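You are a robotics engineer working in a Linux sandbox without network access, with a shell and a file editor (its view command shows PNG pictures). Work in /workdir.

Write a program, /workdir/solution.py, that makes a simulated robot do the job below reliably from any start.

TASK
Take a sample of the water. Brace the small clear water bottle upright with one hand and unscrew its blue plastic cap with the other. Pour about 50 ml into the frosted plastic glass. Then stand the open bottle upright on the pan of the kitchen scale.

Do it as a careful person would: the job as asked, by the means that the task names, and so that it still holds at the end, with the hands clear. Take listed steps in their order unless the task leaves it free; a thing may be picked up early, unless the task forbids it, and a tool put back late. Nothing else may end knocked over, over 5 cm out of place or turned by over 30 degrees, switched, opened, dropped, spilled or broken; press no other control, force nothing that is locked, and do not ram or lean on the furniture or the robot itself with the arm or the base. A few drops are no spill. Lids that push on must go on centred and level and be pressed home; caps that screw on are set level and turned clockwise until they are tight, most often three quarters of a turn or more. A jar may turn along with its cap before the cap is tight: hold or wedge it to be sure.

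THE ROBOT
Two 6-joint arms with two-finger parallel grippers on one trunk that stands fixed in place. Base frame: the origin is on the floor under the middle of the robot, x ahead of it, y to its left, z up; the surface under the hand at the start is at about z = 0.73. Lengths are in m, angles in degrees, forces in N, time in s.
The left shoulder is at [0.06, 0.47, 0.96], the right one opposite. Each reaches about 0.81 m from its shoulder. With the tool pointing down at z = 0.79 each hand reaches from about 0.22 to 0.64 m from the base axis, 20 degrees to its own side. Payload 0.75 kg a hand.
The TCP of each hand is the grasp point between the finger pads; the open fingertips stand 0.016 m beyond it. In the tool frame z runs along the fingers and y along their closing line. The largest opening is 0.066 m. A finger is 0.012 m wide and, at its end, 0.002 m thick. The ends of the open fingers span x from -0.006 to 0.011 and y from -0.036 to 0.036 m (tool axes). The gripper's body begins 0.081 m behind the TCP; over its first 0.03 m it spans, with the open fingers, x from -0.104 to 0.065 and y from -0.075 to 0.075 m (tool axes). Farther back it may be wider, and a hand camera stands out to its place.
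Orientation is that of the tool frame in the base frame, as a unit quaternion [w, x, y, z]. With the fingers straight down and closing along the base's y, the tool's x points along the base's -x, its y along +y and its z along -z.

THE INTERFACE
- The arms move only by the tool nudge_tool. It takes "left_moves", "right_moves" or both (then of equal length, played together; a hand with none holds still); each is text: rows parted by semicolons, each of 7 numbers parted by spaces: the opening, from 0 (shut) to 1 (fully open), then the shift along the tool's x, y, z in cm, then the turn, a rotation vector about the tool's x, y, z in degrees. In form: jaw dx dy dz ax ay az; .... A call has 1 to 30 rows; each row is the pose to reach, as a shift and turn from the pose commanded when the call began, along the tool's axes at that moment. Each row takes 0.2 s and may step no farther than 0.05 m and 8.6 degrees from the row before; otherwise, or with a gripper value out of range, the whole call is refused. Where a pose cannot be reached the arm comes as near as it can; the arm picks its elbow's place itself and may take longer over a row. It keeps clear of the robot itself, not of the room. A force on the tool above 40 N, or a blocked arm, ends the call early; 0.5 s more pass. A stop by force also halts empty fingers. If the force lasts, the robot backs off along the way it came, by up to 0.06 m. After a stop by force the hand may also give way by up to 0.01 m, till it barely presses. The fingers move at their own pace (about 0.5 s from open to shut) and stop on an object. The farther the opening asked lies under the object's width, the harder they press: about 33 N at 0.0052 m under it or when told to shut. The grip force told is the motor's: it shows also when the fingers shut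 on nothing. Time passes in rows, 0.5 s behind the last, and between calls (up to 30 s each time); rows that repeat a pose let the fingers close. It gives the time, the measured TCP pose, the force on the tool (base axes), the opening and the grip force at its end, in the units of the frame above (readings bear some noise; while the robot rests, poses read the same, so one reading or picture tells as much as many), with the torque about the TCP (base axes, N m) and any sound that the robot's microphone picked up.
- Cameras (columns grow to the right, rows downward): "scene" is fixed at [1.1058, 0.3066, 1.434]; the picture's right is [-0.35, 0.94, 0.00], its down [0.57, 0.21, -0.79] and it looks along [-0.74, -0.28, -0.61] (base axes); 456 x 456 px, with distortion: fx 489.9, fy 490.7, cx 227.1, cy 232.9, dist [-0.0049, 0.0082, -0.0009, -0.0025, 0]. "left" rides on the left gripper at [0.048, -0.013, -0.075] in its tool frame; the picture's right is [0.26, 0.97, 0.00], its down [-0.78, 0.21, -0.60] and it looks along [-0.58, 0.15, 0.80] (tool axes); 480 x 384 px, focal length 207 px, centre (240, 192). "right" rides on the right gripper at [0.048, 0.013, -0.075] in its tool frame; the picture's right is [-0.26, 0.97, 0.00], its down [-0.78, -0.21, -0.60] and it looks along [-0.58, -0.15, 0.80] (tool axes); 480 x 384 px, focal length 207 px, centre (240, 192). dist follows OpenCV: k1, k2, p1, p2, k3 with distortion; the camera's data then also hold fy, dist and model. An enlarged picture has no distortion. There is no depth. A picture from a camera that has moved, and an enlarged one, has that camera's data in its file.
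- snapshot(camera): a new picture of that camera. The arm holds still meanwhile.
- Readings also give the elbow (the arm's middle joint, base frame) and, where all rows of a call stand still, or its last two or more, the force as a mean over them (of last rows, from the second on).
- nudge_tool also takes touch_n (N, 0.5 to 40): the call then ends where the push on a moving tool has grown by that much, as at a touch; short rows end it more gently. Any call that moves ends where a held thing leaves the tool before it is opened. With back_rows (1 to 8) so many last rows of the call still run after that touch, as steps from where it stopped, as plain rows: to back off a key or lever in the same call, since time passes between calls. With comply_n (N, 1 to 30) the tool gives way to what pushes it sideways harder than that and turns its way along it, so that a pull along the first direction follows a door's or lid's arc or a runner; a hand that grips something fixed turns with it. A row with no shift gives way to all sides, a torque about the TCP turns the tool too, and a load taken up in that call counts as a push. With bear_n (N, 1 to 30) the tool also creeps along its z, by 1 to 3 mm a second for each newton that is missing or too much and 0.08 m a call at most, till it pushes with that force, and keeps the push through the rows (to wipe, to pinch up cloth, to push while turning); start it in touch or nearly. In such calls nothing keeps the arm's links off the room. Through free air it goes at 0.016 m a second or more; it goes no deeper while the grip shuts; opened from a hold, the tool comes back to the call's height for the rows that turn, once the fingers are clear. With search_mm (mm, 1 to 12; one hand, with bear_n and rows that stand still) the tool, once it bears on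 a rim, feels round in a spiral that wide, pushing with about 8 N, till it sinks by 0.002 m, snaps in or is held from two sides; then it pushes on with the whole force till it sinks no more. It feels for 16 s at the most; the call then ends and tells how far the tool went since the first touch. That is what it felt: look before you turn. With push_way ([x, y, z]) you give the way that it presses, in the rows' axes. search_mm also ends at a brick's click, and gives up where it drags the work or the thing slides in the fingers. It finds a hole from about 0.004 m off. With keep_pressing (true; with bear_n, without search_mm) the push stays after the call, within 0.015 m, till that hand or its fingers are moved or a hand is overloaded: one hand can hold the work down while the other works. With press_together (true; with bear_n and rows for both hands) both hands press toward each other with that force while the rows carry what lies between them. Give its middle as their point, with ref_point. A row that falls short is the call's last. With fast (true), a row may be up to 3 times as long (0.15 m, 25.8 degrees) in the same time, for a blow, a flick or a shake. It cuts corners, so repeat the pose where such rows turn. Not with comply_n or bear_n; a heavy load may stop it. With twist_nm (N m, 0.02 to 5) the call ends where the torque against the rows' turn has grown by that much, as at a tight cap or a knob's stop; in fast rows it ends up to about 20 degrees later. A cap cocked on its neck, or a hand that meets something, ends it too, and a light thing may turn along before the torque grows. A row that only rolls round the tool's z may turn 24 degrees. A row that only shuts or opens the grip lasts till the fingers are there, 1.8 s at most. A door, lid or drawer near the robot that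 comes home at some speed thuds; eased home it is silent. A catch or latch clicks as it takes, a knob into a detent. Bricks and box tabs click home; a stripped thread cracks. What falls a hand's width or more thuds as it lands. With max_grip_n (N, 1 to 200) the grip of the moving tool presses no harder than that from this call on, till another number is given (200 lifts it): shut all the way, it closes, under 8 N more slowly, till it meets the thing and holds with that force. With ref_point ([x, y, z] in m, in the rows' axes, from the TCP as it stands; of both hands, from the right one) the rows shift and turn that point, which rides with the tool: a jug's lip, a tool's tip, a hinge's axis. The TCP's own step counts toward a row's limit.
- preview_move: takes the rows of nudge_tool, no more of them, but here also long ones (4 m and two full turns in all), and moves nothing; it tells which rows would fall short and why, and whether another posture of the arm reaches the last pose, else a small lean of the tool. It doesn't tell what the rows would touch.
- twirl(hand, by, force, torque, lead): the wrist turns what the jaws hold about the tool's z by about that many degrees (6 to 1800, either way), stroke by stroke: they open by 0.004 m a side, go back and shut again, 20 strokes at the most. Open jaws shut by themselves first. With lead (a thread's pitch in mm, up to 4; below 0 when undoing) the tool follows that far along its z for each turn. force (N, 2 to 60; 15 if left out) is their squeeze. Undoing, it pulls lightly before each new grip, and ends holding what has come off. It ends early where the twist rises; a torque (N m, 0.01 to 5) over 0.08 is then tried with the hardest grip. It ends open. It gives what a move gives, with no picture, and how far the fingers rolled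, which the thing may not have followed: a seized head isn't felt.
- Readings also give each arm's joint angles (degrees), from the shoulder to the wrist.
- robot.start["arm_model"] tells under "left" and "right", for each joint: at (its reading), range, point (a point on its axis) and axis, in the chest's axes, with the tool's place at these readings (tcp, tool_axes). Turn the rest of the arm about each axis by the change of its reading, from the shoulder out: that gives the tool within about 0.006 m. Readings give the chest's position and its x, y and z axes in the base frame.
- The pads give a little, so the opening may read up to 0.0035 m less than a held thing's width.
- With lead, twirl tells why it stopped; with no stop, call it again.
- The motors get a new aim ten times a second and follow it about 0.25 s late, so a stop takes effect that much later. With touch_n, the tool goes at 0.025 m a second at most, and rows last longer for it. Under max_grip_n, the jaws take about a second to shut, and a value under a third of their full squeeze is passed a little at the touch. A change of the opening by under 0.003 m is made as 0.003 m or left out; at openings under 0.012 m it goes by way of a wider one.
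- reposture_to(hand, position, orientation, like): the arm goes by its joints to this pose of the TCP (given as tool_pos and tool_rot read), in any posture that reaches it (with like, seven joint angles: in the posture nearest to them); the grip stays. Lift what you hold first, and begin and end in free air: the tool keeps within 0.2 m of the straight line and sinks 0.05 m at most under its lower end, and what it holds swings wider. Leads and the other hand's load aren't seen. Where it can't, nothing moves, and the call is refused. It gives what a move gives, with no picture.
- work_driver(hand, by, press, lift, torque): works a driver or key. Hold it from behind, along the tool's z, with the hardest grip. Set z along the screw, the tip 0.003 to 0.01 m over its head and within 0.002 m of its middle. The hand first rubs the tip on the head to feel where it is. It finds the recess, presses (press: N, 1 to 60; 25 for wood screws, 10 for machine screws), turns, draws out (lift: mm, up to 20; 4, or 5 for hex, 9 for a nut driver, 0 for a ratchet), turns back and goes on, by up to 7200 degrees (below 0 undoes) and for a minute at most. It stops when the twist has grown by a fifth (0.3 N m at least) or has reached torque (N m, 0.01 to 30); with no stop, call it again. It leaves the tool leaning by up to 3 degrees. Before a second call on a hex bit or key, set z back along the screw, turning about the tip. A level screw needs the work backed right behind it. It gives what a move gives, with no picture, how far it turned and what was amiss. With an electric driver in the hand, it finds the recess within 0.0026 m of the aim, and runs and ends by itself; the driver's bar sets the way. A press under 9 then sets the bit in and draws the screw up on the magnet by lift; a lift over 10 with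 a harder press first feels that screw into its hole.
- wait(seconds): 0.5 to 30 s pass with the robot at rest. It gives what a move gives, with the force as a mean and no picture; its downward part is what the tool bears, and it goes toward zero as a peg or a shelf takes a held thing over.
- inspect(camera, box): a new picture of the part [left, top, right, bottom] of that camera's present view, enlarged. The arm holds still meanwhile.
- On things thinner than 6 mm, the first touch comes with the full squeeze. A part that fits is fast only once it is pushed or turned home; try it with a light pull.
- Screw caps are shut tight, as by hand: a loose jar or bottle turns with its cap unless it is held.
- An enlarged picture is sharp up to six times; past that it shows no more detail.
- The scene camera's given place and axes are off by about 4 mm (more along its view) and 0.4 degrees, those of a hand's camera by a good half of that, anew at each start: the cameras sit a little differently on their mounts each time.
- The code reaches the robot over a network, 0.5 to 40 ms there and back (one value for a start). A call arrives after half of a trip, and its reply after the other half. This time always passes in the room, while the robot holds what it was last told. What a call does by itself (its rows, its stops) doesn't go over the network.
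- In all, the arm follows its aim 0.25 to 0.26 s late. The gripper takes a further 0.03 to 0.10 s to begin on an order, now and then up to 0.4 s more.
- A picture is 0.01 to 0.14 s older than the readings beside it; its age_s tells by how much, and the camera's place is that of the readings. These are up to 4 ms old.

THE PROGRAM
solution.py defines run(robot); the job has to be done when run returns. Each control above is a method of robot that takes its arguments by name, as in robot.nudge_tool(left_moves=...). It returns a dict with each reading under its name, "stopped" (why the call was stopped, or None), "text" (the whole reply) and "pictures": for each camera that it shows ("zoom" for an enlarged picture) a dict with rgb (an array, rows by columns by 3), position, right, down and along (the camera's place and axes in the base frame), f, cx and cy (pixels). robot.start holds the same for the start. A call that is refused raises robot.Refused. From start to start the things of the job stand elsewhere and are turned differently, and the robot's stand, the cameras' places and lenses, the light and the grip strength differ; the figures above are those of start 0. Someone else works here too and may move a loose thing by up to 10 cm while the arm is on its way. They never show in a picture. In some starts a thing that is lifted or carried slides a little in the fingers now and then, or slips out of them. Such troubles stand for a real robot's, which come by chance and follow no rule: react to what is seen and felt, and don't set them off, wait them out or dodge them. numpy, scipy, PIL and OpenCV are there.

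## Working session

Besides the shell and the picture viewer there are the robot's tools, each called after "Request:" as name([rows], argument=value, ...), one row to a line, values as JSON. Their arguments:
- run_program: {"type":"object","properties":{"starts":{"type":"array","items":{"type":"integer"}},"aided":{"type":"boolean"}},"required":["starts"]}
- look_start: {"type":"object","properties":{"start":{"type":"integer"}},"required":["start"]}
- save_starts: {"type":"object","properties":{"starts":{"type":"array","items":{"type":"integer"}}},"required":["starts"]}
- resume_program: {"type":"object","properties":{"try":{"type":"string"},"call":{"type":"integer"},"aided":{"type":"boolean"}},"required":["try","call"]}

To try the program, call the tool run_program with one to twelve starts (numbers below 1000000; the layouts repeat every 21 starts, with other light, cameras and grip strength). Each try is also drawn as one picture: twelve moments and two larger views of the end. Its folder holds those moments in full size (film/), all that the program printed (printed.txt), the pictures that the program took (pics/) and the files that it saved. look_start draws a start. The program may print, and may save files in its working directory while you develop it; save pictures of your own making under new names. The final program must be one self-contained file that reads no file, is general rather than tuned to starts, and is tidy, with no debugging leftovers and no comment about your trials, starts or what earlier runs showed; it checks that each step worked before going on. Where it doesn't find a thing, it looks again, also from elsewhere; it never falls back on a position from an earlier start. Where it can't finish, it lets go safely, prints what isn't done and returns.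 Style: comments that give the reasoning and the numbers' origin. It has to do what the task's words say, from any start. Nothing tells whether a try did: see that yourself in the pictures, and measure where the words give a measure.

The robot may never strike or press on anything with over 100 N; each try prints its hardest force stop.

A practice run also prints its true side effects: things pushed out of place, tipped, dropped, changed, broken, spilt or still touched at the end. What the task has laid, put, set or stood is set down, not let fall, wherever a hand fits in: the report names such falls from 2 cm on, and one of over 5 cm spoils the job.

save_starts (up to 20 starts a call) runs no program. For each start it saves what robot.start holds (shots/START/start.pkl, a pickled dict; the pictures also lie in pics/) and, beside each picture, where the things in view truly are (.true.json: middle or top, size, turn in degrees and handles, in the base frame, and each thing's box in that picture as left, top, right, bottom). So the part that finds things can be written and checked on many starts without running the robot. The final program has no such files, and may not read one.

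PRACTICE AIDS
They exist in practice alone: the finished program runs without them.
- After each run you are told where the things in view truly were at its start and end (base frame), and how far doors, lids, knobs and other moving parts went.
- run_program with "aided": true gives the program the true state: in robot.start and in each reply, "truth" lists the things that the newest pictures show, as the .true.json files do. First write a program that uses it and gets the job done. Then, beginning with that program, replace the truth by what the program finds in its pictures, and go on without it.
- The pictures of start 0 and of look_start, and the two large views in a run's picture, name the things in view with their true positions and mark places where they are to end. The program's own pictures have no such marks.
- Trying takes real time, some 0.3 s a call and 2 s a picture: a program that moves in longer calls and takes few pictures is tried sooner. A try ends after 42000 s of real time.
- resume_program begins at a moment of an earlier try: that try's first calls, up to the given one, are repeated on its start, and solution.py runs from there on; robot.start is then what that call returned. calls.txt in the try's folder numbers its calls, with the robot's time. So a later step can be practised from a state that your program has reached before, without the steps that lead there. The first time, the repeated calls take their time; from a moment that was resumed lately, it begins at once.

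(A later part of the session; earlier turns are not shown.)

```bash
cd /workdir; cat src/g_job.py; cat dev/wrap.py dev/pour0.py dev/ed.py
```

```text
# ---------------------------------------------------------------------------------- the job

BODY_FORCE, CAP_FORCE = 20, 25  # N: enough for a hand-tight cap; the thin bottle gets no more
GRIP_HEIGHT = 0.105  # on the label, as near the water's middle as the camera below the hand allows
GRIP_PITCH = 5
CAP_REACH = 0.011  # the cap's middle beyond the TCP, so that the fingertips miss the neck's ring
CARRY_HEIGHT = 0.013  # of the shut bottle's foot, so that it stays standing should it slip


class Job:
    def __init__(self, robot):
        self.bench = Bench(robot)
        self.left, self.right, self.where = self.bench.left, self.bench.right, self.bench.where
        self.left_is_level = False
        self.foot = self.axis = None  # of the bottle, in the left tool's axes while it is held

    # ------------------------------------------------------------------ getting ready

    def look_round(self):
        bench = self.bench
        missing = [thing for thing in LEVEL if not bench.search("scene", thing, bench.first["scene"])]
        for arm in (self.left, self.right):
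            bench.park(arm)
            bench.overviews.append(bench.snapshot(arm.side))
        bench.overviews.append(bench.snapshot("scene"))
        for thing in missing:
            bench.locate(thing, (self.left, self.right), bench.overviews[-1])
        bench.survey(self.left, 4)
        bench.survey(self.right, 3)

    def grip_pose(self, cap, azimuth, back=0.0, rise=0.0):
        """The left hand level at the bottle under this cap, its pads 5 mm past the widest line."""
        axes = tool_axes(azimuth, GRIP_PITCH)
        return np.append(cap[:2], TABLE + GRIP_HEIGHT + rise) + heading(azimuth) * (0.005 - back), axes

    def approach(self, table, cap):
        """The best azimuth for the left hand to take a bottle that stands here, and its worth.

        The right hand has to reach the cap straight from above, or it could not turn it.
        """
        best = (None, -np.inf)
        if self.right.from_above(cap + UP * 0.09, spare=6) is None:
            return best
        for swivel in (0, 10, -10, 20, -20, 30, -30):
            azimuth = self.left.bearing(cap) + swivel
            poses = [self.grip_pose(cap, azimuth, back) for back in (0.0, 0.045, 0.09)]
            room = min(table.clearance((place + HAND @ axes.T) + UP * 0.0) for place, axes in poses)
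            worth = min(room, 0.028) - 0.0002 * abs(swivel)
            if room > 0.015 and worth > best[1] and self.left.solve(
                    poses + [self.grip_pose(cap, azimuth, rise=0.1), self.grip_pose(cap, azimuth, 0.14, 0.2)],
                    self.left.posture(cap, -50), spare=10):
                best = (azimuth, worth)
        return best

    def work_spot(self, table):
        """The nearest bare spot, with a clear way to it, where both hands can work on the bottle."""
        cap, best = self.where("cap"), (None, -np.inf)
        spots = level_grid(REACH_MIDDLE, REACH_HALF, LEVEL["cap"], 0.025).reshape(-1, 3)
        spots = spots[(table.room(spots) > BOTTLE_RADIUS + 0.035) & (gap_on_table(spots, self.right.shoulder) < 0.52)
                      & (gap_on_table(spots, self.left.shoulder) < 0.74)]
        for spot in spots[np.argsort(gap_on_table(spots, cap))]:
            toll = 0.04 * gap_on_table(spot, cap)  # 1 cm of clearance is worth a way of 25 cm
            way = table.room(np.linspace(cap, spot, 30))
            if 0.028 - toll > best[1] and way.min() > min(BOTTLE_RADIUS + 0.02, way[0] - 0.003):
                worth = self.approach(table, spot)[1] - toll
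                if worth > best[1]:
                    best = (spot, worth)
        if best[0] is None:
            raise Unfinished("there is no free spot where both hands reach the bottle")
        return best[0]

    def take_cap(self, pitch, roll, force):
        """Shut the right hand on the cap, correcting by its camera on the way down.

        Returns False, with the hand above the bottle, if the cap is not where it was expected.
        """
        arm, bench, planned = self.right, self.bench, self.where("cap")
        above = arm.from_above(planned + UP * 0.1, pitch, roll)
        if above is None:
            return False
        arm.glide(above)
        axes = arm.pose(above)[1]
        for rise in (0.1, 0.04, 0.0):
            arm.move(self.where("cap") - axes[:, 2] * CAP_REACH + UP * rise * 0.9, axes, step=0.012)
            arm.settle(0.001 + 0.04 * rise)
            if not bench.sight("right", "cap", half=0.04) or gap_on_table(self.where("cap"), planned) > 0.025:
                arm.move(*arm.pose(above))
                return False
        arm.move(self.where("cap") - axes[:, 2] * CAP_REACH, axes)
        arm.settle()
        arm.grip(force)
        if not self.holds_cap():
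            arm.release()
            arm.move(*arm.pose(above))
            return False
        return True

    def holds_cap(self):
        return abs(self.right.gap - 2 * CAP_RADIUS) < 0.006

    def move_bottle(self, spot):
        """Carry the shut bottle by its cap, just clear of the table."""
        arm, cap = self.right, self.where("cap")
        pitch = next((pitch for pitch in range(90, 35, -5)
                      if arm.from_above(cap + UP * 0.1, pitch, spare=10) is not None
                      and arm.from_above(spot + UP * 0.1, pitch, spare=10) is not None), None)
        if pitch is None:
            raise Unfinished("the bottle is out of the right hand's reach")
        if not self.take_cap(pitch, 0, CAP_FORCE):
            return
        axes = tool_axes(arm.bearing(spot), pitch)
        place = spot - axes[:, 2] * CAP_REACH
        try:
            arm.shift(UP * CARRY_HEIGHT, step=0.005)
            arm.settle(0.003)
            arm.move(place + UP * CARRY_HEIGHT, axes, step=0.012)
            arm.move(place - UP * 0.002, step=0.004)
            arm.settle(0.003)
        finally:
            arm.release()
            place, axes = arm.pose()
            self.bench.calibration.new_spot("cap", place + axes[:, 2] * CAP_REACH)
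            arm.shift(UP * 0.06, step=0.015)
        self.bench.sight("right", "cap")

    # ------------------------------------------------------------------ bracing and opening

    def level_left_hand(self, azimuth):
        """Turn the left hand from pointing down to level, high above the table."""
        place = np.append((self.left.shoulder + 0.46 * heading(azimuth / 2))[:2], SAFE_HEIGHT + 0.03)
        self.left.swing(self.left.solve([(place, tool_axes(azimuth / 2, GRIP_PITCH))], self.left.posture(place, -50))[0])
        self.left_is_level = True

    def grip_bottle(self, azimuth):
        """Bring the left hand round the bottle and shut it. False if something has moved meanwhile."""
        arm, bench = self.left, self.bench
        cap, glass = self.where("cap"), self.where("glass")
        if not self.left_is_level:
            self.level_left_hand(azimuth)
        waiting = arm.solve([self.grip_pose(cap, azimuth, 0.14, 0.2)], arm.posture(cap, -50))[0]
        arm.glide(waiting)
        for back, rise in ((0.14, 0.12), (0.09, 0.0), (0.06, 0.0)):
            arm.move(*self.grip_pose(self.where("cap"), azimuth, back, rise), step=0.02)
            arm.settle(0.0012 + 0.05 * rise)
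            if rise:
                bench.sight("scene", "glass", half=0.11)
            if (not bench.sight("left", "cap") or gap_on_table(self.where("cap"), cap) > 0.02
                    or gap_on_table(self.where("glass"), glass) > 0.015):
                arm.move(*arm.pose(waiting))
                return False
        cap = self.where("cap")
        arm.move(*self.grip_pose(cap, azimuth, 0.055))
        arm.settle(0.0008)
        arm.move(*self.grip_pose(cap, azimuth), step=0.006)
        arm.settle(0.002)
        arm.grip(BODY_FORCE)
        # The thin wall gives by about 1 cm under the pads.
        if not 0.042 < arm.gap < 2 * BOTTLE_RADIUS + 0.002:
            arm.release()
            arm.move(*self.grip_pose(cap, azimuth, 0.09), step=0.008)
            arm.move(*arm.pose(waiting))
            return False
        place, axes = arm.pose()
        self.foot, self.axis = (np.append(cap[:2], TABLE) - place) @ axes, UP @ axes
        return True

    def brace(self):
        """End with the left hand holding the bottle on the table, where the right can reach its cap."""
        for attempt in range(6):
            if attempt:
                self.bench.locate("cap", (self.right,))
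                self.bench.locate("glass", (self.right,))
            table = FreeTable(self.bench)
            azimuth = self.approach(table, self.where("cap"))[0]
            try:
                if azimuth is None:
                    if self.left_is_level:
                        self.level_left_hand(0.0)
                    self.move_bottle(self.work_spot(table))
                    self.bench.park(self.right)
                elif self.grip_bottle(azimuth):
                    return
            except Interrupted as trouble:
                print("trying again:", trouble)
                self.bench.park(self.right)
        raise Unfinished("the left hand got no hold of the bottle")

    def unscrew(self):
        """Turn the cap left by nearly the wrist's whole range, till a light pull lifts it off."""
        arm, force = self.right, CAP_FORCE
        self.bench.calibration.new_spot("cap", self.where("cap"))  # the grip may have shifted it a little
        for _ in range(5):
            if not self.take_cap(90, -160, force):
                continue
            place, axes = arm.pose(arm.aim)
            # The thread lifts the cap by about 2.5 mm in a turn.
            arm.follow([(place + UP * 0.0025 * angle / 360, rotation(UP * np.radians(angle)) @ axes)
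                        for angle in np.linspace(0, 320, 44)[1:]])
            before, held = arm.pose()[0], self.left.pose()[0]
            arm.shift(UP * 0.012, step=0.003)
            arm.play([arm.aim] * 2)
            parted = (arm.pose()[0] - before - (self.left.pose()[0] - held))[2]
            if self.holds_cap() and parted > 0.007:
                arm.shift(UP * 0.05, step=0.012)
                return
            arm.move(before, step=0.004)
            arm.release()
            arm.shift(UP * 0.09)
            force = 33
        raise Unfinished("the cap does not come off")

    def lay_cap_down(self):
        """Set the cap on bare table, far enough off for the hand's camera mount to miss the bottle."""
        arm, table, bottle = self.right, FreeTable(self.bench), self.where("cap")
        spots = level_grid(REACH_MIDDLE, REACH_HALF, TABLE + CAP_HEIGHT / 2 + CAP_REACH, 0.02).reshape(-1, 3)
        reach = gap_on_table(spots, arm.shoulder)
        spots = spots[(reach > 0.3) & (reach < 0.5) & (spots[:, 0] > 0.31) & (gap_on_table(spots, bottle) > 0.2)
                      & (spots[:, 1] < bottle[1])]
        spot = spots[np.argmax(np.minimum(table.room(spots), 0.13) - 0.1 * gap_on_table(spots, bottle))]
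        if table.room(spot) < 0.05:
            raise Unfinished("there is no room for the cap")
        arm.glide(arm.from_above(np.append(spot[:2], arm.pose(arm.aim)[0][2])))
        arm.move(spot + UP * 0.02)
        arm.settle(0.003)
        arm.move(spot - UP * 0.002, step=0.005)
        arm.play([arm.aim] * 2)
        arm.release()
        self.bench.park(arm)

    # ------------------------------------------------------------------ the open bottle

    def upright(self, azimuth):
        """Axes of the left tool that point it along this azimuth with the bottle plumb."""
        axes = tool_axes(azimuth, GRIP_PITCH)
        return Rotation.align_vectors([UP], [axes @ self.axis])[0].as_matrix() @ axes

    def standing(self, foot, azimuth):
        """The left tool's pose for the bottle plumb with its foot at a place."""
        axes = self.upright(azimuth)
        return foot - axes @ self.foot, axes

    def pouring(self, plan, tilt):
        """The left tool's pose for the bottle tilted by so much with its lip over the glass."""
        toward, azimuth = plan
        way, angle = heading(toward), np.radians(tilt)
        turn = rotation(np.cross(UP, way) * angle)
        # The lip keeps 26 mm above the rim, or as much more as the foot needs to stay 35 mm above
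        # the table. It stops 5 mm short of the middle, because the stream arcs forward.
        foot_drop = BOTTLE_HEIGHT * np.cos(angle) + (BOTTLE_RADIUS - MOUTH_RADIUS) * np.sin(angle)
        lip = np.append(self.where("glass")[:2], max(LEVEL["glass"] + 0.026, TABLE + 0.035 + foot_drop)) - 0.005 * way
        axes = turn @ self.upright(azimuth)
        return lip - turn @ way * MOUTH_RADIUS - axes @ (self.foot + BOTTLE_HEIGHT * self.axis), axes

    def plan_pour(self):
        """The way to tip the bottle, and the tool's azimuth before tipping, that leave most room.

        The bottle tips to the hand's right, which is mostly a roll of the wrist. Tipping it partly
        forward as well raises the gripper's wide body away from the table.
        """
        table, glass, best = FreeTable(self.bench), self.where("glass"), (None, -np.inf)
        for swivel, forward in itertools.product((0, 12, -12, 24, -24, 36, -36), (25, 35, 45)):
            azimuth = self.left.bearing(glass) + 10 + swivel
            plan = (azimuth - 90 + forward, azimuth)
            poses = [self.pouring(plan, tilt) for tilt in (START_TILT, 55, 70, 85, LAST_TILT)]
            hand = min(table.clearance(place + HAND @ axes.T) for place, axes in poses)
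            foot = min(table.clearance(place + axes @ self.foot + ring(BOTTLE_RADIUS, count=12) @ rotation(
                np.cross(UP, axes @ self.axis) * np.pi / 2.5).T) for place, axes in poses)
            worth = min(hand, 0.025) + min(foot, 0.015) - 0.0001 * (abs(swivel) + forward)
            if hand > 0.005 and worth > best[1] and self.left.solve(
                    [self.beside_glass(plan)] + poses, self.left.posture(glass, -50), spare=6):
                best = (plan, worth)
        if best[0] is None:
            raise Unfinished("the left hand cannot pour where the glass stands")
        return best[0]

    def beside_glass(self, plan):
        """The bottle upright and carried above the glass's height, from where it is tipped."""
        foot = np.append(self.where("glass")[:2], TABLE + 0.1) - 0.075 * heading(plan[0])
        return self.standing(foot, plan[1])

    def carry(self, pose):
        """Move the open bottle upright, at 8 cm a second, which keeps the water calm."""
        self.left.move(*pose, step=0.016, turn=4)

    def watch(self, plan):
        """Put the right hand's camera 0.36 m from the glass, looking in past the rim at 48 degrees."""
        arm, glass = self.right, self.where("glass")
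        for pitch, swivel in itertools.product(range(90, 30, -10), (0, 15, -15)):
            bearing = arm.bearing(glass) + swivel
            eye = np.append(glass[:2], TABLE + 0.03) - 0.36 * tool_axes(bearing, 48)[:, 2]
            axes = tool_axes(bearing, pitch)
            path = arm.solve([(eye - axes @ arm.eye, axes)], arm.posture(glass, 60), spare=4)
            if path and self.bench.in_sight(arm, path[0], "glass"):
                arm.glide(path[0])
                return arm.settle(0.004)
        raise Unfinished("the right hand's camera cannot be brought to the glass")

    def bring_to_glass(self):
        """Lift the bottle and end with it beside the glass, and the right camera on the glass."""
        bench = self.bench
        self.left.shift(UP * 0.1, step=0.012)
        for _ in range(4):
            bench.search("scene", "glass")
            glass, plan = self.where("glass"), self.plan_pour()
            self.carry(self.beside_glass(plan))
            self.watch(plan)
            if bench.search("right", "glass") and gap_on_table(self.where("glass"), glass) < 0.015:
                return plan
            bench.park(self.right)
        raise Unfinished("the glass is not to be found under the bottle")

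    def stand_on_scale(self):
        arm, bench = self.left, self.bench
        for _ in range(3):
            bench.locate("scale", (self.right,))
            pan = self.where("scale")
            azimuth = arm.bearing(pan)
            self.carry(self.standing(np.append(pan[:2], TABLE + 0.1), azimuth))
            bench.sight("scene", "scale", half=0.11)
            if gap_on_table(self.where("scale"), pan) < 0.015:
                break
        self.set_down(self.where("scale"), azimuth)

    def set_down(self, foot, azimuth):
        """Lower the bottle till its foot bears, let go and draw the hand straight back."""
        arm = self.left
        self.carry(self.standing(foot + UP * 0.025, azimuth))
        arm.settle(0.002)
        arm.move(*self.standing(foot - UP * 0.004, azimuth), step=0.004)
        arm.play([arm.aim] * 2)
        arm.release()
        self.foot = None
        arm.shift(-0.09 * heading(azimuth) + UP * 0.01, step=0.008)
        arm.shift(-0.04 * heading(azimuth) + UP * 0.15)

    def run(self):
        self.look_round()
        self.brace()
        self.unscrew()
        self.lay_cap_down()
        plan = self.bring_to_glass()
        self.pour(plan)
        self.left.move(*self.beside_glass(plan), step=0.015, turn=5)
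        self.bench.park(self.right)
        self.stand_on_scale()


START_TILT, LAST_TILT = 40, 100


def run(robot):
    try:
        Job(robot).run()
    except Unfinished as trouble:
        print("not done:", trouble)

# ======================= development only =======================
import pickle, traceback, sys
np.set_printoptions(suppress=True,precision=4,linewidth=220)
DEV={'truth':{}, 'views':[], 'job':None}
LOG=open('log.txt','w')
def log(*a): print(*a,file=LOG,flush=True)
def mm(v): return np.round(np.asarray(v)*1000,1)
_call=Bench.call
def call(self,control,**k):
    r=_call(self,control,**k); DEV['n']=DEV.get('n',0)+1; 
    if 'time_s' in r: DEV['last']=r
    for t in r.get('truth',[]) or []: DEV['truth'][t['name']]=dict(t,time=round(self.now,1))
    t=[l for l in r['text'].split('\n') if l and not l.startswith(('time_s','left_','right_','chest','left joints allow','right joints allow'))]
    if t and control not in('snapshot','inspect'): log('   TEXT',DEV['n'],t)
    return r
Bench.call=call
def true_of(thing):
    g=DEV['truth']
    try:
        if thing=='glass': return np.array(g['frosted plastic glass']['centre'])+[0,0,.0325]
        if thing=='scale': return np.array(g['kitchen scale pan']['top'])
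        return np.array(g['still water bottle']['centre'])+[0,0,.092]
    except KeyError: return np.full(3,np.nan)
_sight=Bench.sight
def sight(self,camera,thing,near=None,half=0.05):
    n=len(self.calibration.state); r=_sight(self,camera,thing,near,half); c=self.calibration
    log(f"#{DEV['n']} t={self.now:.1f} sight {camera} {thing} {r}",*( ['NEW' if len(c.state)>n else '','miss',np.round(np.linalg.norm(c.weigh(c.sightings[-1])[0]),1),'err',mm(self.where(thing)-true_of(thing))] if r else []))
    return r
Bench.sight=sight
def traced(cls,name,arm=False):
    f=getattr(cls,name)
    def g(self,*a,**k):
        b=self if isinstance(self,Bench) else self.bench
        if not arm: log(f"#{DEV.get('n')} t={b.now:.1f} >> {name}",*[getattr(x,'side',x) for x in a if not isinstance(x,(View,FreeTable))])
        r=f(self,*a,**k)
        if arm:
            log(f"#{DEV.get('n')} t={b.now:.1f}   {self.side[0]}.{name} at {mm(self.pose()[0]).round()} off {mm(self.off_aim())} dq {np.degrees(self.joints-self.aim).round(1)} sag {np.degrees(self.sag).round(1)} gap {self.gap} F {DEV['last'][self.side+'_contact_force']} q {np.degrees(self.joints).round()}")
        else:
            t=DEV['truth'].get('still water bottle',{})
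            log(f"#{DEV.get('n')} t={b.now:.1f} << {name}",r,'bottle',t.get('centre'),t.get('yaw'),t.get('tilt'),'@',t.get('time'))
        return r
    setattr(cls,name,g)
for n in('move','settle','grip','release','glide','swing'): traced(Arm,n,True)
for n in('survey','locate'): traced(Bench,n)
for n in('work_spot','take_cap','move_bottle','grip_bottle','unscrew','lay_cap_down','plan_pour','bring_to_glass','stand_on_scale'): traced(Job,n)
def held(job,tag):
    """left picture plus, when aided, the bottle's true place against where it is believed"""
    v=job.bench.snapshot('left'); t=DEV['truth'].get('still water bottle')
    if job.foot is None: return
    p,R=job.left.pose(); mid=p+R@(job.foot+.096*job.axis); a=R@job.axis
    log('HELD',tag,'#',DEV['n'],'gap',job.left.gap,*(['true-believed',mm(np.array(t['centre'])-mid),'in tool',mm((np.array(t['centre'])-mid)@R),'tilt',t['tilt'],'believed',np.degrees(np.arccos(a[2])).round(1)] if t else []))
    DEV['views'].append((tag,v,(p,R),job.foot,job.axis,t))
def after(name):
    f=getattr(Job,name)
    def g(self,*a,**k):
        r=f(self,*a,**k); held(self,name); return r
    setattr(Job,name,g)
for n in('brace','unscrew','carry'): after(n)
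_run=run
def run(robot):
    for t in robot.start.get('truth',[]) or []: DEV['truth'][t['name']]=t
    try: _run(robot)
    finally:
        pickle.dump([(t,v.__dict__,*r) for t,v,*r in DEV['views']],open('views.pkl','wb'))
def pour(self,plan):
    b=self.bench; L=self.left; G=self.where('glass'); P=np.append(G[:2],TABLE+.035); seq=[]
    L.move(*self.pouring(plan,START_TILT),step=.012,turn=5); L.settle(.003); held(self,'40')
    def shot(tag):
        v=b.close_up('right',P,.06); p,R=L.pose(); seq.append((tag,b.now,np.degrees(np.arccos((R@self.axis)[2])),v.__dict__,v.age)); return v
    def blue(v):
        l=sample(v.logs(2),v.project(level_grid(G,.012,TABLE+.004,.001))); return np.mean(l[...,2]-l[...,0]),np.mean(l)
    ref=blue(shot('ref')); tilt=START_TILT; hist=[]
    while tilt<LAST_TILT:
        tilt+=2; L.follow([self.pouring(plan,tilt)],hold=0); v=shot('ramp'); x=blue(v); log('ramp',tilt,b.now,round(seq[-1][2],1),np.round(np.array(x)-ref,3))
        hist.append(x[0])
        if x[0]-(np.median(hist[-4:-1]) if len(hist)>1 else ref[0])>.035: break
    tilt+=1.5; L.follow([self.pouring(plan,tilt)],hold=0)
    for k in range(10): shot('hold'); b.pause(.2)
    log('back at',b.now)
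    L.follow([self.pouring(plan,tilt-d) for d in(7,14)],hold=0); shot('back')
    for k in range(4): b.pause(.5); shot('still')
    held(self,'back'); b.close_up('scene',P,.06); seq.append(('scene',b.now,0,b.close_up('scene',P,.06).__dict__,0))
    L.follow([self.pouring(plan,t) for t in np.linspace(tilt-14,START_TILT,8)])
    pickle.dump((G,plan,seq),open('pour.pkl','wb'))
Job.pour=pour
class F:
    def __init__(s,n): s.p='/workdir/src/'+n+'.py' if '/' not in n else n; s.s=open(s.p).read()
    def rep(s,a,b,n=1):
        assert s.s.count(a)==n,(a,s.s.count(a)); s.s=s.s.replace(a,b); open(s.p,'w').write(s.s); return s
    def cut(s,a,b,new):
        i=s.s.index(a); j=s.s.index(b,i+1) if b else len(s.s); s.s=s.s[:i]+new+s.s[j:]; open(s.p,'w').write(s.s); return s
```

```bash
cd /workdir; cut -c1-220 runs/015_start8/log.txt | head -90; ls runs/015_start8/pics | tail -40
```

```text
#1 t=0.1 sight scene cap True NEW miss 0.6 err [2.8 5.5 0.2]
#2 t=0.3 sight scene glass True NEW miss 0.2 err [ 1.5  2.8 -0.1]
#3 t=1.1 sight scene scale True NEW miss 0.0 err [-2.  4.  0.]
#4 t=1.8   l.swing at [ 279.   80. 1051.] off [ 0.1  0.1 -2.2] dq [-0.   0.1  0.2 -0.  -0.1 -0. ] sag [ 0.  -1.2  0.   0.   0.   0. ] gap 0.066 F [6.8, -11.8, 7.0] q [61. 19. 67.  0. 96. 61.]
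#5 t=5.7   l.glide at [ 353.  418. 1051.] off [-2.9  0.4  1.1] dq [-0.1 -0.7  0.4  0.2  0.1 -0.3] sag [ 0.1 -0.7 -0.4  0.  -0.1  0.2] gap 0.066 F [14.4, -3.6, 5.1] q [ 10. -12. 105.   0.  87.  -0.]
#7 t=6.4   r.swing at [ 329. -133. 1028.] off [-0.1  0.   0. ] dq [ 0. -0.  0.  0. -0.  0.] sag [ 0.  -1.2  0.   0.   0.   0. ] gap 0.066 F [2.3, 3.6, 1.2] q [51. 15. 77.  0. 89. 51.]
#8 t=9.9   r.glide at [ 352. -419. 1052.] off [-3.3 -1.1  1.8] dq [-0.1 -1.   0.6 -0.  -0.1  0. ] sag [ 0.1 -0.4 -0.5  0.   0.1 -0. ] gap 0.066 F [11.0, 3.6, 5.7] q [ 10. -12. 105.  -0.  87.   0.]
#10 t=10.0 >> survey left 4
#11 t=14.8   l.glide at [ 346.  -57. 1023.] off [-2.4 -0.6 -6.9] dq [ 0.3  0.   1.1 -0.2 -0.7  0.3] sag [-0.1 -0.7 -1.3  0.2  0.5  0. ] gap 0.066 F [-10.7, 21.2, -6.5] q [ 62.  34.  50.  -0.  71. 135.]
#13 t=14.9 sight scene cap True  miss 1.4 err [6.5 9.4 0.4]
#14 t=15.0 sight left cap True  miss 0.1 err [ 5.4 10.1  0.3]
#15 t=15.0 sight scene glass True  miss 0.4 err [ 2.8  5.8 -0.2]
#16 t=15.1 sight left glass True  miss 1.4 err [ 0.9  3.5 -0.2]
#17 t=18.6   l.glide at [ 347.  115. 1036.] off [ 0.5 -2.2  1.8] dq [ 0.1  0.4 -0.9  0.2  0.6  0.4] sag [-0.2 -1.  -0.6  0.   0.  -0.3] gap 0.066 F [10.4, -13.1, 3.1] q [51.  2. 96.  0. 57. 45.]
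#19 t=18.7 sight scene cap True  miss 1.9 err [4.9 6.8 0.5]
#20 t=18.8 sight left cap True  miss 0.3 err [5.9 5.4 0.6]
#21 t=18.9 sight scene glass True  miss 0.2 err [ 2.4  1.9 -0.4]
#22 t=19.0 sight left glass True  miss 1.0 err [ 1.5  1.1 -0.3]
#23 t=22.1   l.glide at [ 307.   16. 1033.] off [0.9 0.1 0.1] dq [-0.1  0.  -0.  -0.1 -0.1 -0.2] sag [-0.1 -1.  -0.5  0.1  0.1 -0.2] gap 0.066 F [-10.6, 22.6, -9.3] q [ 61.  33.  47.  -0. 100.  -0.]
#25 t=22.2 sight scene cap True  miss 1.9 err [4.7 3.6 0.6]
#26 t=22.3 sight left cap True  miss 0.5 err [4.4 3.4 0.3]
#27 t=22.4 sight scene glass True  miss 0.3 err [ 2.1  1.4 -0. ]
#28 t=22.5 sight left glass True  miss 0.7 err [2.7 1.3 0. ]
#29 t=27.3   l.glide at [ 511.  213. 1021.] off [  2.3  -0.5 -10.9] dq [-0.   1.5 -0.4 -0.2  0.2 -0.2] sag [-0.1 -2.2 -0.2  0.3 -0.1 -0. ] gap 0.066 F [12.9, -8.4, 5.4] q [  30.   35.   46.   -0.  100. -135.]
#31 t=27.4 sight scene glass True  miss 0.3 err [ 2.6  1.2 -0. ]
#32 t=27.5 sight left glass True  miss 0.5 err [5.9 1.3 0.3]
#33 t=32.4   l.glide at [ 353.  417. 1056.] off [-3.  -1.   6.4] dq [ 0.  -1.4  0.2  0.4 -0.   0.1] sag [-0.2 -1.1 -0.3 -0.  -0.  -0.1] gap 0.066 F [12.7, -2.3, 5.6] q [  9. -12. 104.   3.  89.   0.]
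#33 t=32.4 << survey None bottle [0.37, -0.118, 0.826] -98.0 0 @ 32.4
#33 t=32.4 >> survey right 3
#34 t=36.1   r.glide at [ 420. -106. 1025.] off [ 0.5  2.  -4.9] dq [ 0.1  1.2 -1.1 -0.   0.7  0.4] sag [-0.  -1.4  0.4  0.  -0.5 -0.3] gap 0.066 F [-17.7, -17.7, -9.5] q [ 45.  35.  46.  -0. 101. -45.]
#36 t=36.2 sight scene cap True  miss 2.0 err [ 7.1  3.5 -0.1]
#37 t=36.3 sight right cap True  miss 0.2 err [ 7.1  3.  -0.2]
#38 t=36.4 sight scene glass True  miss 0.3 err [6.  1.1 0.3]
#39 t=36.5 sight right glass True  miss 1.6 err [4.9 2.7 0.2]
#40 t=41.3   r.glide at [ 288.  -83. 1034.] off [ 0.1 -2.5 -1.6] dq [-0.1 -0.3  0.6 -0.2 -0.1 -0.3] sag [ 0.  -1.2 -0.1  0.  -0.4 -0.1] gap 0.066 F [8.7, 12.0, 3.3] q [59.  2. 98. -0. 56. 90.]
#42 t=41.4 sight scene cap True  miss 1.7 err [5.6 5.1 0. ]
#43 t=41.5 sight right cap True  miss 0.5 err [3.2 5.3 0.1]
#44 t=41.6 sight scene glass True  miss 0.3 err [2.9 2.9 0.3]
#45 t=41.7 sight right glass True  miss 0.8 err [2.6 2.7 0.3]
#47 t=49.8   r.glide at [ 411. -187. 1031.] off [-0.8  0.9 -0.3] dq [ 0.1  0.  -0.   0.   0.   0.3] sag [-0.1 -1.2 -0.  -0.  -0.4 -0.4] gap 0.066 F [-7.9, -4.9, -0.9] q [  38.    2.   97.    0.   56. -135.]
#49 t=50.0 sight scene cap True  miss 1.9 err [2.8 5.3 0.1]
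#50 t=50.0 sight right cap True  miss 1.2 err [ 1.5  5.7 -0.1]
#51 t=50.1 sight scene glass True  miss 0.3 err [1.8 3.4 0.5]
#52 t=50.2 sight right glass True  miss 0.7 err [2.  3.5 0.5]
#53 t=54.9   r.glide at [ 355. -417. 1051.] off [-0.5  0.4  0.7] dq [ 0.2 -0.6  0.5 -0.1 -0.6 -0.1] sag [-0.2 -0.7 -0.4  0.1  0.1 -0.3] gap 0.066 F [12.1, 3.7, 2.3] q [ 12. -13. 106.  -6.  86.  -0.]
#53 t=54.9 << survey None bottle [0.37, -0.118, 0.826] -98.0 0 @ 54.9
#53 t=54.9 >> grip_bottle -71.87391219266942
#54 t=58.0   l.swing at [ 432.  202. 1070.] off [-0.1  1.6  9.6] dq [-0.4 -1.2 -0.4 -1.   0.9  0.8] sag [-0.2 -1.1 -0.3 -0.  -0.  -0.1] gap 0.066 F [1.4, 0.3, 7.4] q [ 35.  -7. 134.   3. -30.   2.]
#55 t=59.6   l.glide at [ 330.   19. 1035.] off [0.9 2.7 0. ] dq [-0.3 -0.4  0.3 -0.4  0.3  0.2] sag [ 0.1 -0.8 -0.6  0.3 -0.2 -0.3] gap 0.066 F [-9.4, 9.0, 2.7] q [ 50.  10. 120. -30. -37.  26.]
#56 t=61.4   l.move at [330.  15. 956.] off [ 0.5 -0.6  0.6] dq [ 0.1  0.1 -0.1  0.5 -0.1 -0.2] sag [-0.  -0.8 -0.5 -0.1 -0.2 -0.1] gap 0.066 F [1.6, -2.0, 6.4] q [ 51.  22. 123. -22. -50.  16.]
#56 t=61.4   l.settle at [330.  15. 956.] off [ 0.5 -0.6  0.6] dq [ 0.1  0.1 -0.1  0.5 -0.1 -0.2] sag [-0.  -0.8 -0.5 -0.1 -0.2 -0.1] gap 0.066 F [1.6, -2.0, 6.4] q [ 51.  22. 123. -22. -50.  16.]
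#57 t=61.5 sight scene glass True  miss 0.5 err [1.9 3.5 0.5]
#58 t=61.6 sight left cap True  miss 0.5 err [ 1.9  5.3 -0.3]
#59 t=63.9   l.move at [346. -32. 833.] off [ 0.3  0.1 -1.6] dq [-0.1  0.4 -0.2 -0.2 -0.4  0. ] sag [ 0.1 -1.1 -0.3  0.1  0.1 -0.1] gap 0.066 F [-6.0, 7.7, 6.1] q [ 53.  47. 107. -17. -58.  10.]
#62 t=66.6   l.settle at [346. -32. 834.] off [ 0.6 -0.2 -0.6] dq [ 0.   0.1 -0.1  0.2  0.  -0.2] sag [-0.  -1.6 -0.4 -0.  -0.1  0. ] gap 0.066 F [-1.6, 0.8, -10.9] q [ 53.  47. 107. -17. -58.  10.]
#63 t=66.7 sight left cap False
#64 t=69.2   l.move at [ 326.   16. 1040.] off [-1.7 -0.3  4.3] dq [ 0.2 -0.5  0.   0.1  0.  -0.3] sag [-0.2 -1.2 -0.5 -0.1 -0.2  0.3] gap 0.066 F [8.0, -10.8, -6.7] q [ 51.  10. 120. -30. -37.  26.]
#64 t=69.2 << grip_bottle False bottle [0.37, -0.118, 0.826] -98.0 0 @ 69.2
#64 t=69.2 >> locate cap (<<run_path>.Arm object at 0x7fec79184cd0>,)
#65 t=69.3 sight scene cap True  miss 0.4 err [ 1.9  5.4 -0.3]
#65 t=69.3 << locate None bottle [0.37, -0.118, 0.826] -98.0 0 @ 69.2
#65 t=69.3 >> locate glass (<<run_path>.Arm object at 0x7fec79184cd0>,)
#66 t=69.4 sight scene glass True  miss 0.5 err [2.6 3.4 0.5]
#66 t=69.4 << locate None bottle [0.37, -0.118, 0.826] -98.0 0 @ 69.3
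#66 t=69.4 >> grip_bottle -71.85908112174675
#67 t=70.3   l.glide at [ 329.   16. 1038.] off [-1.3 -0.2  2.6] dq [ 0.1 -0.3  0.  -0.1  0.1  0.3] sag [-0.3 -1.  -0.5 -0.1 -0.3  0. ] gap 0.066 F [-9.3, 9.5, 0.6] q [ 51.  10. 120. -30. -36.  26.]
#68 t=72.0   l.move at [331.  15. 956.] off [ 1.6 -0.6  0.6] dq [-0.1  0.  -0.3 -0.2  0.3  0.4] sag [-0.2 -1.  -0.2  0.1 -0.5 -0.3] gap 0.066 F [1.6, -2.9, 6.4] q [ 50.  22. 122. -23. -49.  17.]
#68 t=72.0   l.settle at [331.  15. 956.] off [ 1.6 -0.6  0.6] dq [-0.1  0.  -0.3 -0.2  0.3  0.4] sag [-0.2 -1.  -0.2  0.1 -0.5 -0.3] gap 0.066 F [1.6, -2.9, 6.4] q [ 50.  22. 122. -23. -49.  17.]
#69 t=72.1 sight scene glass True  miss 0.4 err [2.6 3.4 0.4]
#70 t=72.3 sight left cap True  miss 0.3 err [ 1.9  5.4 -0.3]
#71 t=74.3   l.move at [346. -31. 834.] off [ 1.1  1.2 -1. ] dq [-0.1  0.1  0.1  0.1 -0.1 -0.3] sag [-0.1 -1.1 -0.3 -0.  -0.4 -0.1] gap 0.066 F [-5.6, 8.9, 9.4] q [ 53.  47. 108. -17. -58.  10.]
#75 t=77.9   l.settle at [346. -32. 836.] off [0.9 0.4 0.5] dq [ 0.   0.   0.   0.5 -0.2 -0.2] sag [-0.1 -1.8 -0.3 -0.1 -0.   0.1] gap 0.066 F [7.2, -8.4, -14.3] q [ 53.  47. 107. -17. -58.  10.]
#76 t=78.0 sight left cap False
#77 t=80.5   l.move at [ 329.   16. 1038.] off [-1.   0.5  3.1] dq [ 0.1 -0.5  0.1  0.1  0.2 -0.2] sag [-0.2 -1.4 -0.4 -0.2 -0.2  0.2] gap 0.066 F [8.2, -11.4, -7.7] q [ 51.  10. 120. -29. -36.  26.]
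#77 t=80.5 << grip_bottle False bottle [0.37, -0.118, 0.826] -98.0 0 @ 80.5
#77 t=80.5 >> locate cap (<<run_path>.Arm object at 0x7fec79184cd0>,)
#78 t=80.6 sight scene cap True  miss 0.5 err [ 1.9  5.4 -0.3]
#78 t=80.6 << locate None bottle [0.37, -0.118, 0.826] -98.0 0 @ 80.5
#78 t=80.6 >> locate glass (<<run_path>.Arm object at 0x7fec79184cd0>,)
#79 t=80.7 sight scene glass True  miss 0.5 err [2.6 3.4 0.4]
#79 t=80.7 << locate None bottle [0.37, -0.118, 0.826] -98.0 0 @ 80.6
#79 t=80.7 >> grip_bottle -71.8578053814143
#80 t=81.5   l.glide at [ 329.   16. 1035.] off [-0.9  0.1 -0.4] dq [ 0.1 -0.1  0.1 -0.1  0.1 -0.2] sag [-0.2 -1.3 -0.4 -0.2 -0.3  0.4] gap 0.066 F [-4.7, 4.9, 4.0] q [ 51.  10. 120. -30. -36.  26.]
#81 t=83.2   l.move at [331.  16. 958.] off [1.3 0.4 3. ] dq [-0.2 -0.1 -0.1 -0.3 -0.4  0.6] sag [-0.  -1.2 -0.3  0.1 -0.  -0.1] gap 0.066 F [1.2, -3.0, 6.3] q [ 50.  22. 122. -23. -50.  17.]
#81 t=83.2   l.settle at [331.  16. 958.] off [1.3 0.4 3. ] dq [-0.2 -0.1 -0.1 -0.3 -0.4  0.6] sag [-0.  -1.2 -0.3  0.1 -0.  -0.1] gap 0.066 F [1.2, -3.0, 6.3] q [ 50.  22. 122. -23. -50.  17.]
#82 t=83.3 sight scene glass True  miss 0.3 err [2.5 3.4 0.4]
#83 t=83.5 sight left cap True  miss 0.2 err [ 1.9  5.4 -0.2]
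#84 t=85.6   l.move at [347. -32. 834.] off [ 1.9  0.2 -0.9] dq [-0.1  0.1 -0.2  0.   0.4 -0.2] sag [ 0.1 -1.2 -0.1  0.  -0.4  0. ] gap 0.066 F [-5.5, 7.4, 9.2] q [ 53.  47. 107. -17. -57.  10.]
#85 t=86.5   l.settle at [346. -32. 835.] off [ 0.2 -0.3 -0.2] dq [ 0.1  0.2 -0.1  0.5 -0.3 -0.3] sag [-0.  -1.2 -0.1 -0.4 -0.1  0.3] gap 0.066 F [3.3, -3.0, 4.8] q [ 53.  47. 107. -17. -58.  10.]
#86 t=86.6 sight left cap False
090_zoom.json
090_zoom.png
091_zoom.json
091_zoom.png
095_zoom.json
095_zoom.png
096_zoom.json
096_zoom.png
099_zoom.json
099_zoom.png
102_zoom.json
102_zoom.png
103_zoom.json
103_zoom.png
106_zoom.json
106_zoom.png
107_zoom.json
107_zoom.png
110_zoom.json
110_zoom.png
112_zoom.json
112_zoom.png
113_zoom.json
113_zoom.png
117_zoom.json
117_zoom.png
118_zoom.json
118_zoom.png
125_zoom.json
125_zoom.png
127_zoom.json
127_zoom.png
128_zoom.json
128_zoom.png
131_zoom.json
131_zoom.png
132_zoom.json
132_zoom.png
135_zoom.json
135_zoom.png
```

```bash
cd /workdir; python dev/mont.py dev/v.png 2 1 runs/015_start8/pics/058_zoom.png runs/015_start8/pics/063_zoom.png $(ls runs/015_start0/pics/*zoom.png | tail -2); ls runs/015_start8/pics/*left* runs/011_start8/pics/*left*; cat dev/mont.py
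```

```text
runs/011_start8/pics/045_left.json
runs/011_start8/pics/045_left.png
runs/015_start8/pics/000_left.json
runs/015_start8/pics/000_left.png
runs/015_start8/pics/007_left.json
runs/015_start8/pics/007_left.png
runs/015_start8/pics/013_left.json
runs/015_start8/pics/013_left.png
runs/015_start8/pics/020_left.json
runs/015_start8/pics/020_left.png
runs/015_start8/pics/027_left.json
runs/015_start8/pics/027_left.png
runs/015_start8/pics/034_left.json
runs/015_start8/pics/034_left.png
import sys
from PIL import Image, ImageDraw
import os
def mont(files,out,cols=4,scale=1.0):
    ims=[Image.open(f).convert('RGB') for f in files]
    ims=[i.resize((int(i.width*scale),int(i.height*scale)),Image.LANCZOS) for i in ims]
    w=max(i.width for i in ims);h=max(i.height for i in ims)
    rows=(len(ims)+cols-1)//cols
    W=Image.new('RGB',(w*min(cols,len(ims)),h*rows))
    for k,(i,f) in enumerate(zip(ims,files)):
        ImageDraw.Draw(i).text((3,3),os.path.basename(f),fill='red')
        W.paste(i,((k%cols)*w,(k//cols)*h))
    W.save(out)
if __name__=='__main__':
    mont(sys.argv[4:],sys.argv[1],int(sys.argv[2]),float(sys.argv[3]))Traceback (most recent call last):
  File "/workdir/dev/mont.py", line 15, in <module>
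    mont(sys.argv[4:],sys.argv[1],int(sys.argv[2]),float(sys.argv[3]))
    ~~~~^^^^^^^^^^^^^^^^^^^^^^^^^^^^^^^^^^^^^^^^^^^^^^^^^^^^^^^^^^^^^^
  File "/workdir/dev/mont.py", line 5, in mont
    ims=[Image.open(f).convert('RGB') for f in files]
         ~~~~~~~~~~^^^
    fp = builtins.open(filename, "rb")
FileNotFoundError: [Errno 2] No such file or directory: 'runs/015_start8/pics/063_zoom.png'
```

View /workdir/dev/v.png

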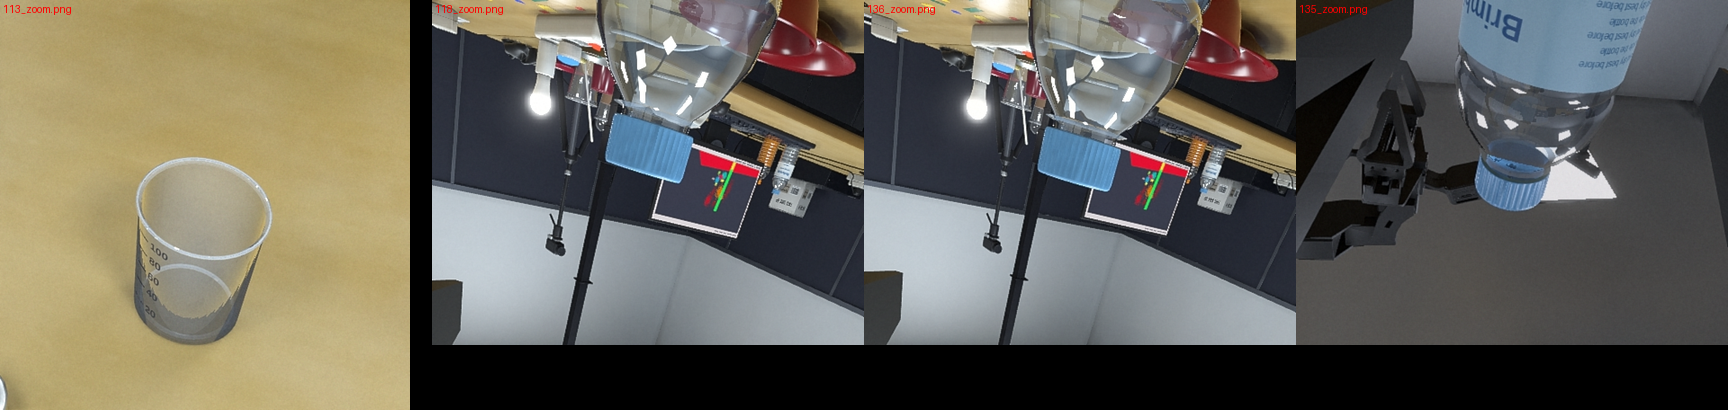

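```bash
cd /workdir; ls runs/009_start8/pics runs/010_start8/pics runs/008_start8/pics | grep left.png; python dev/mont.py dev/v.png 3 1.2 runs/011_start8/pics/045_left.png $(ls runs/008_start8/pics/*left.png runs/009_start8/pics/*left.png | tail -5)
```

```text
000_left.png
011_left.png
013_left.png
021_left.png
023_left.png
026_left.png
047_left.png
071_left.png
127_left.png
048_left.png
```

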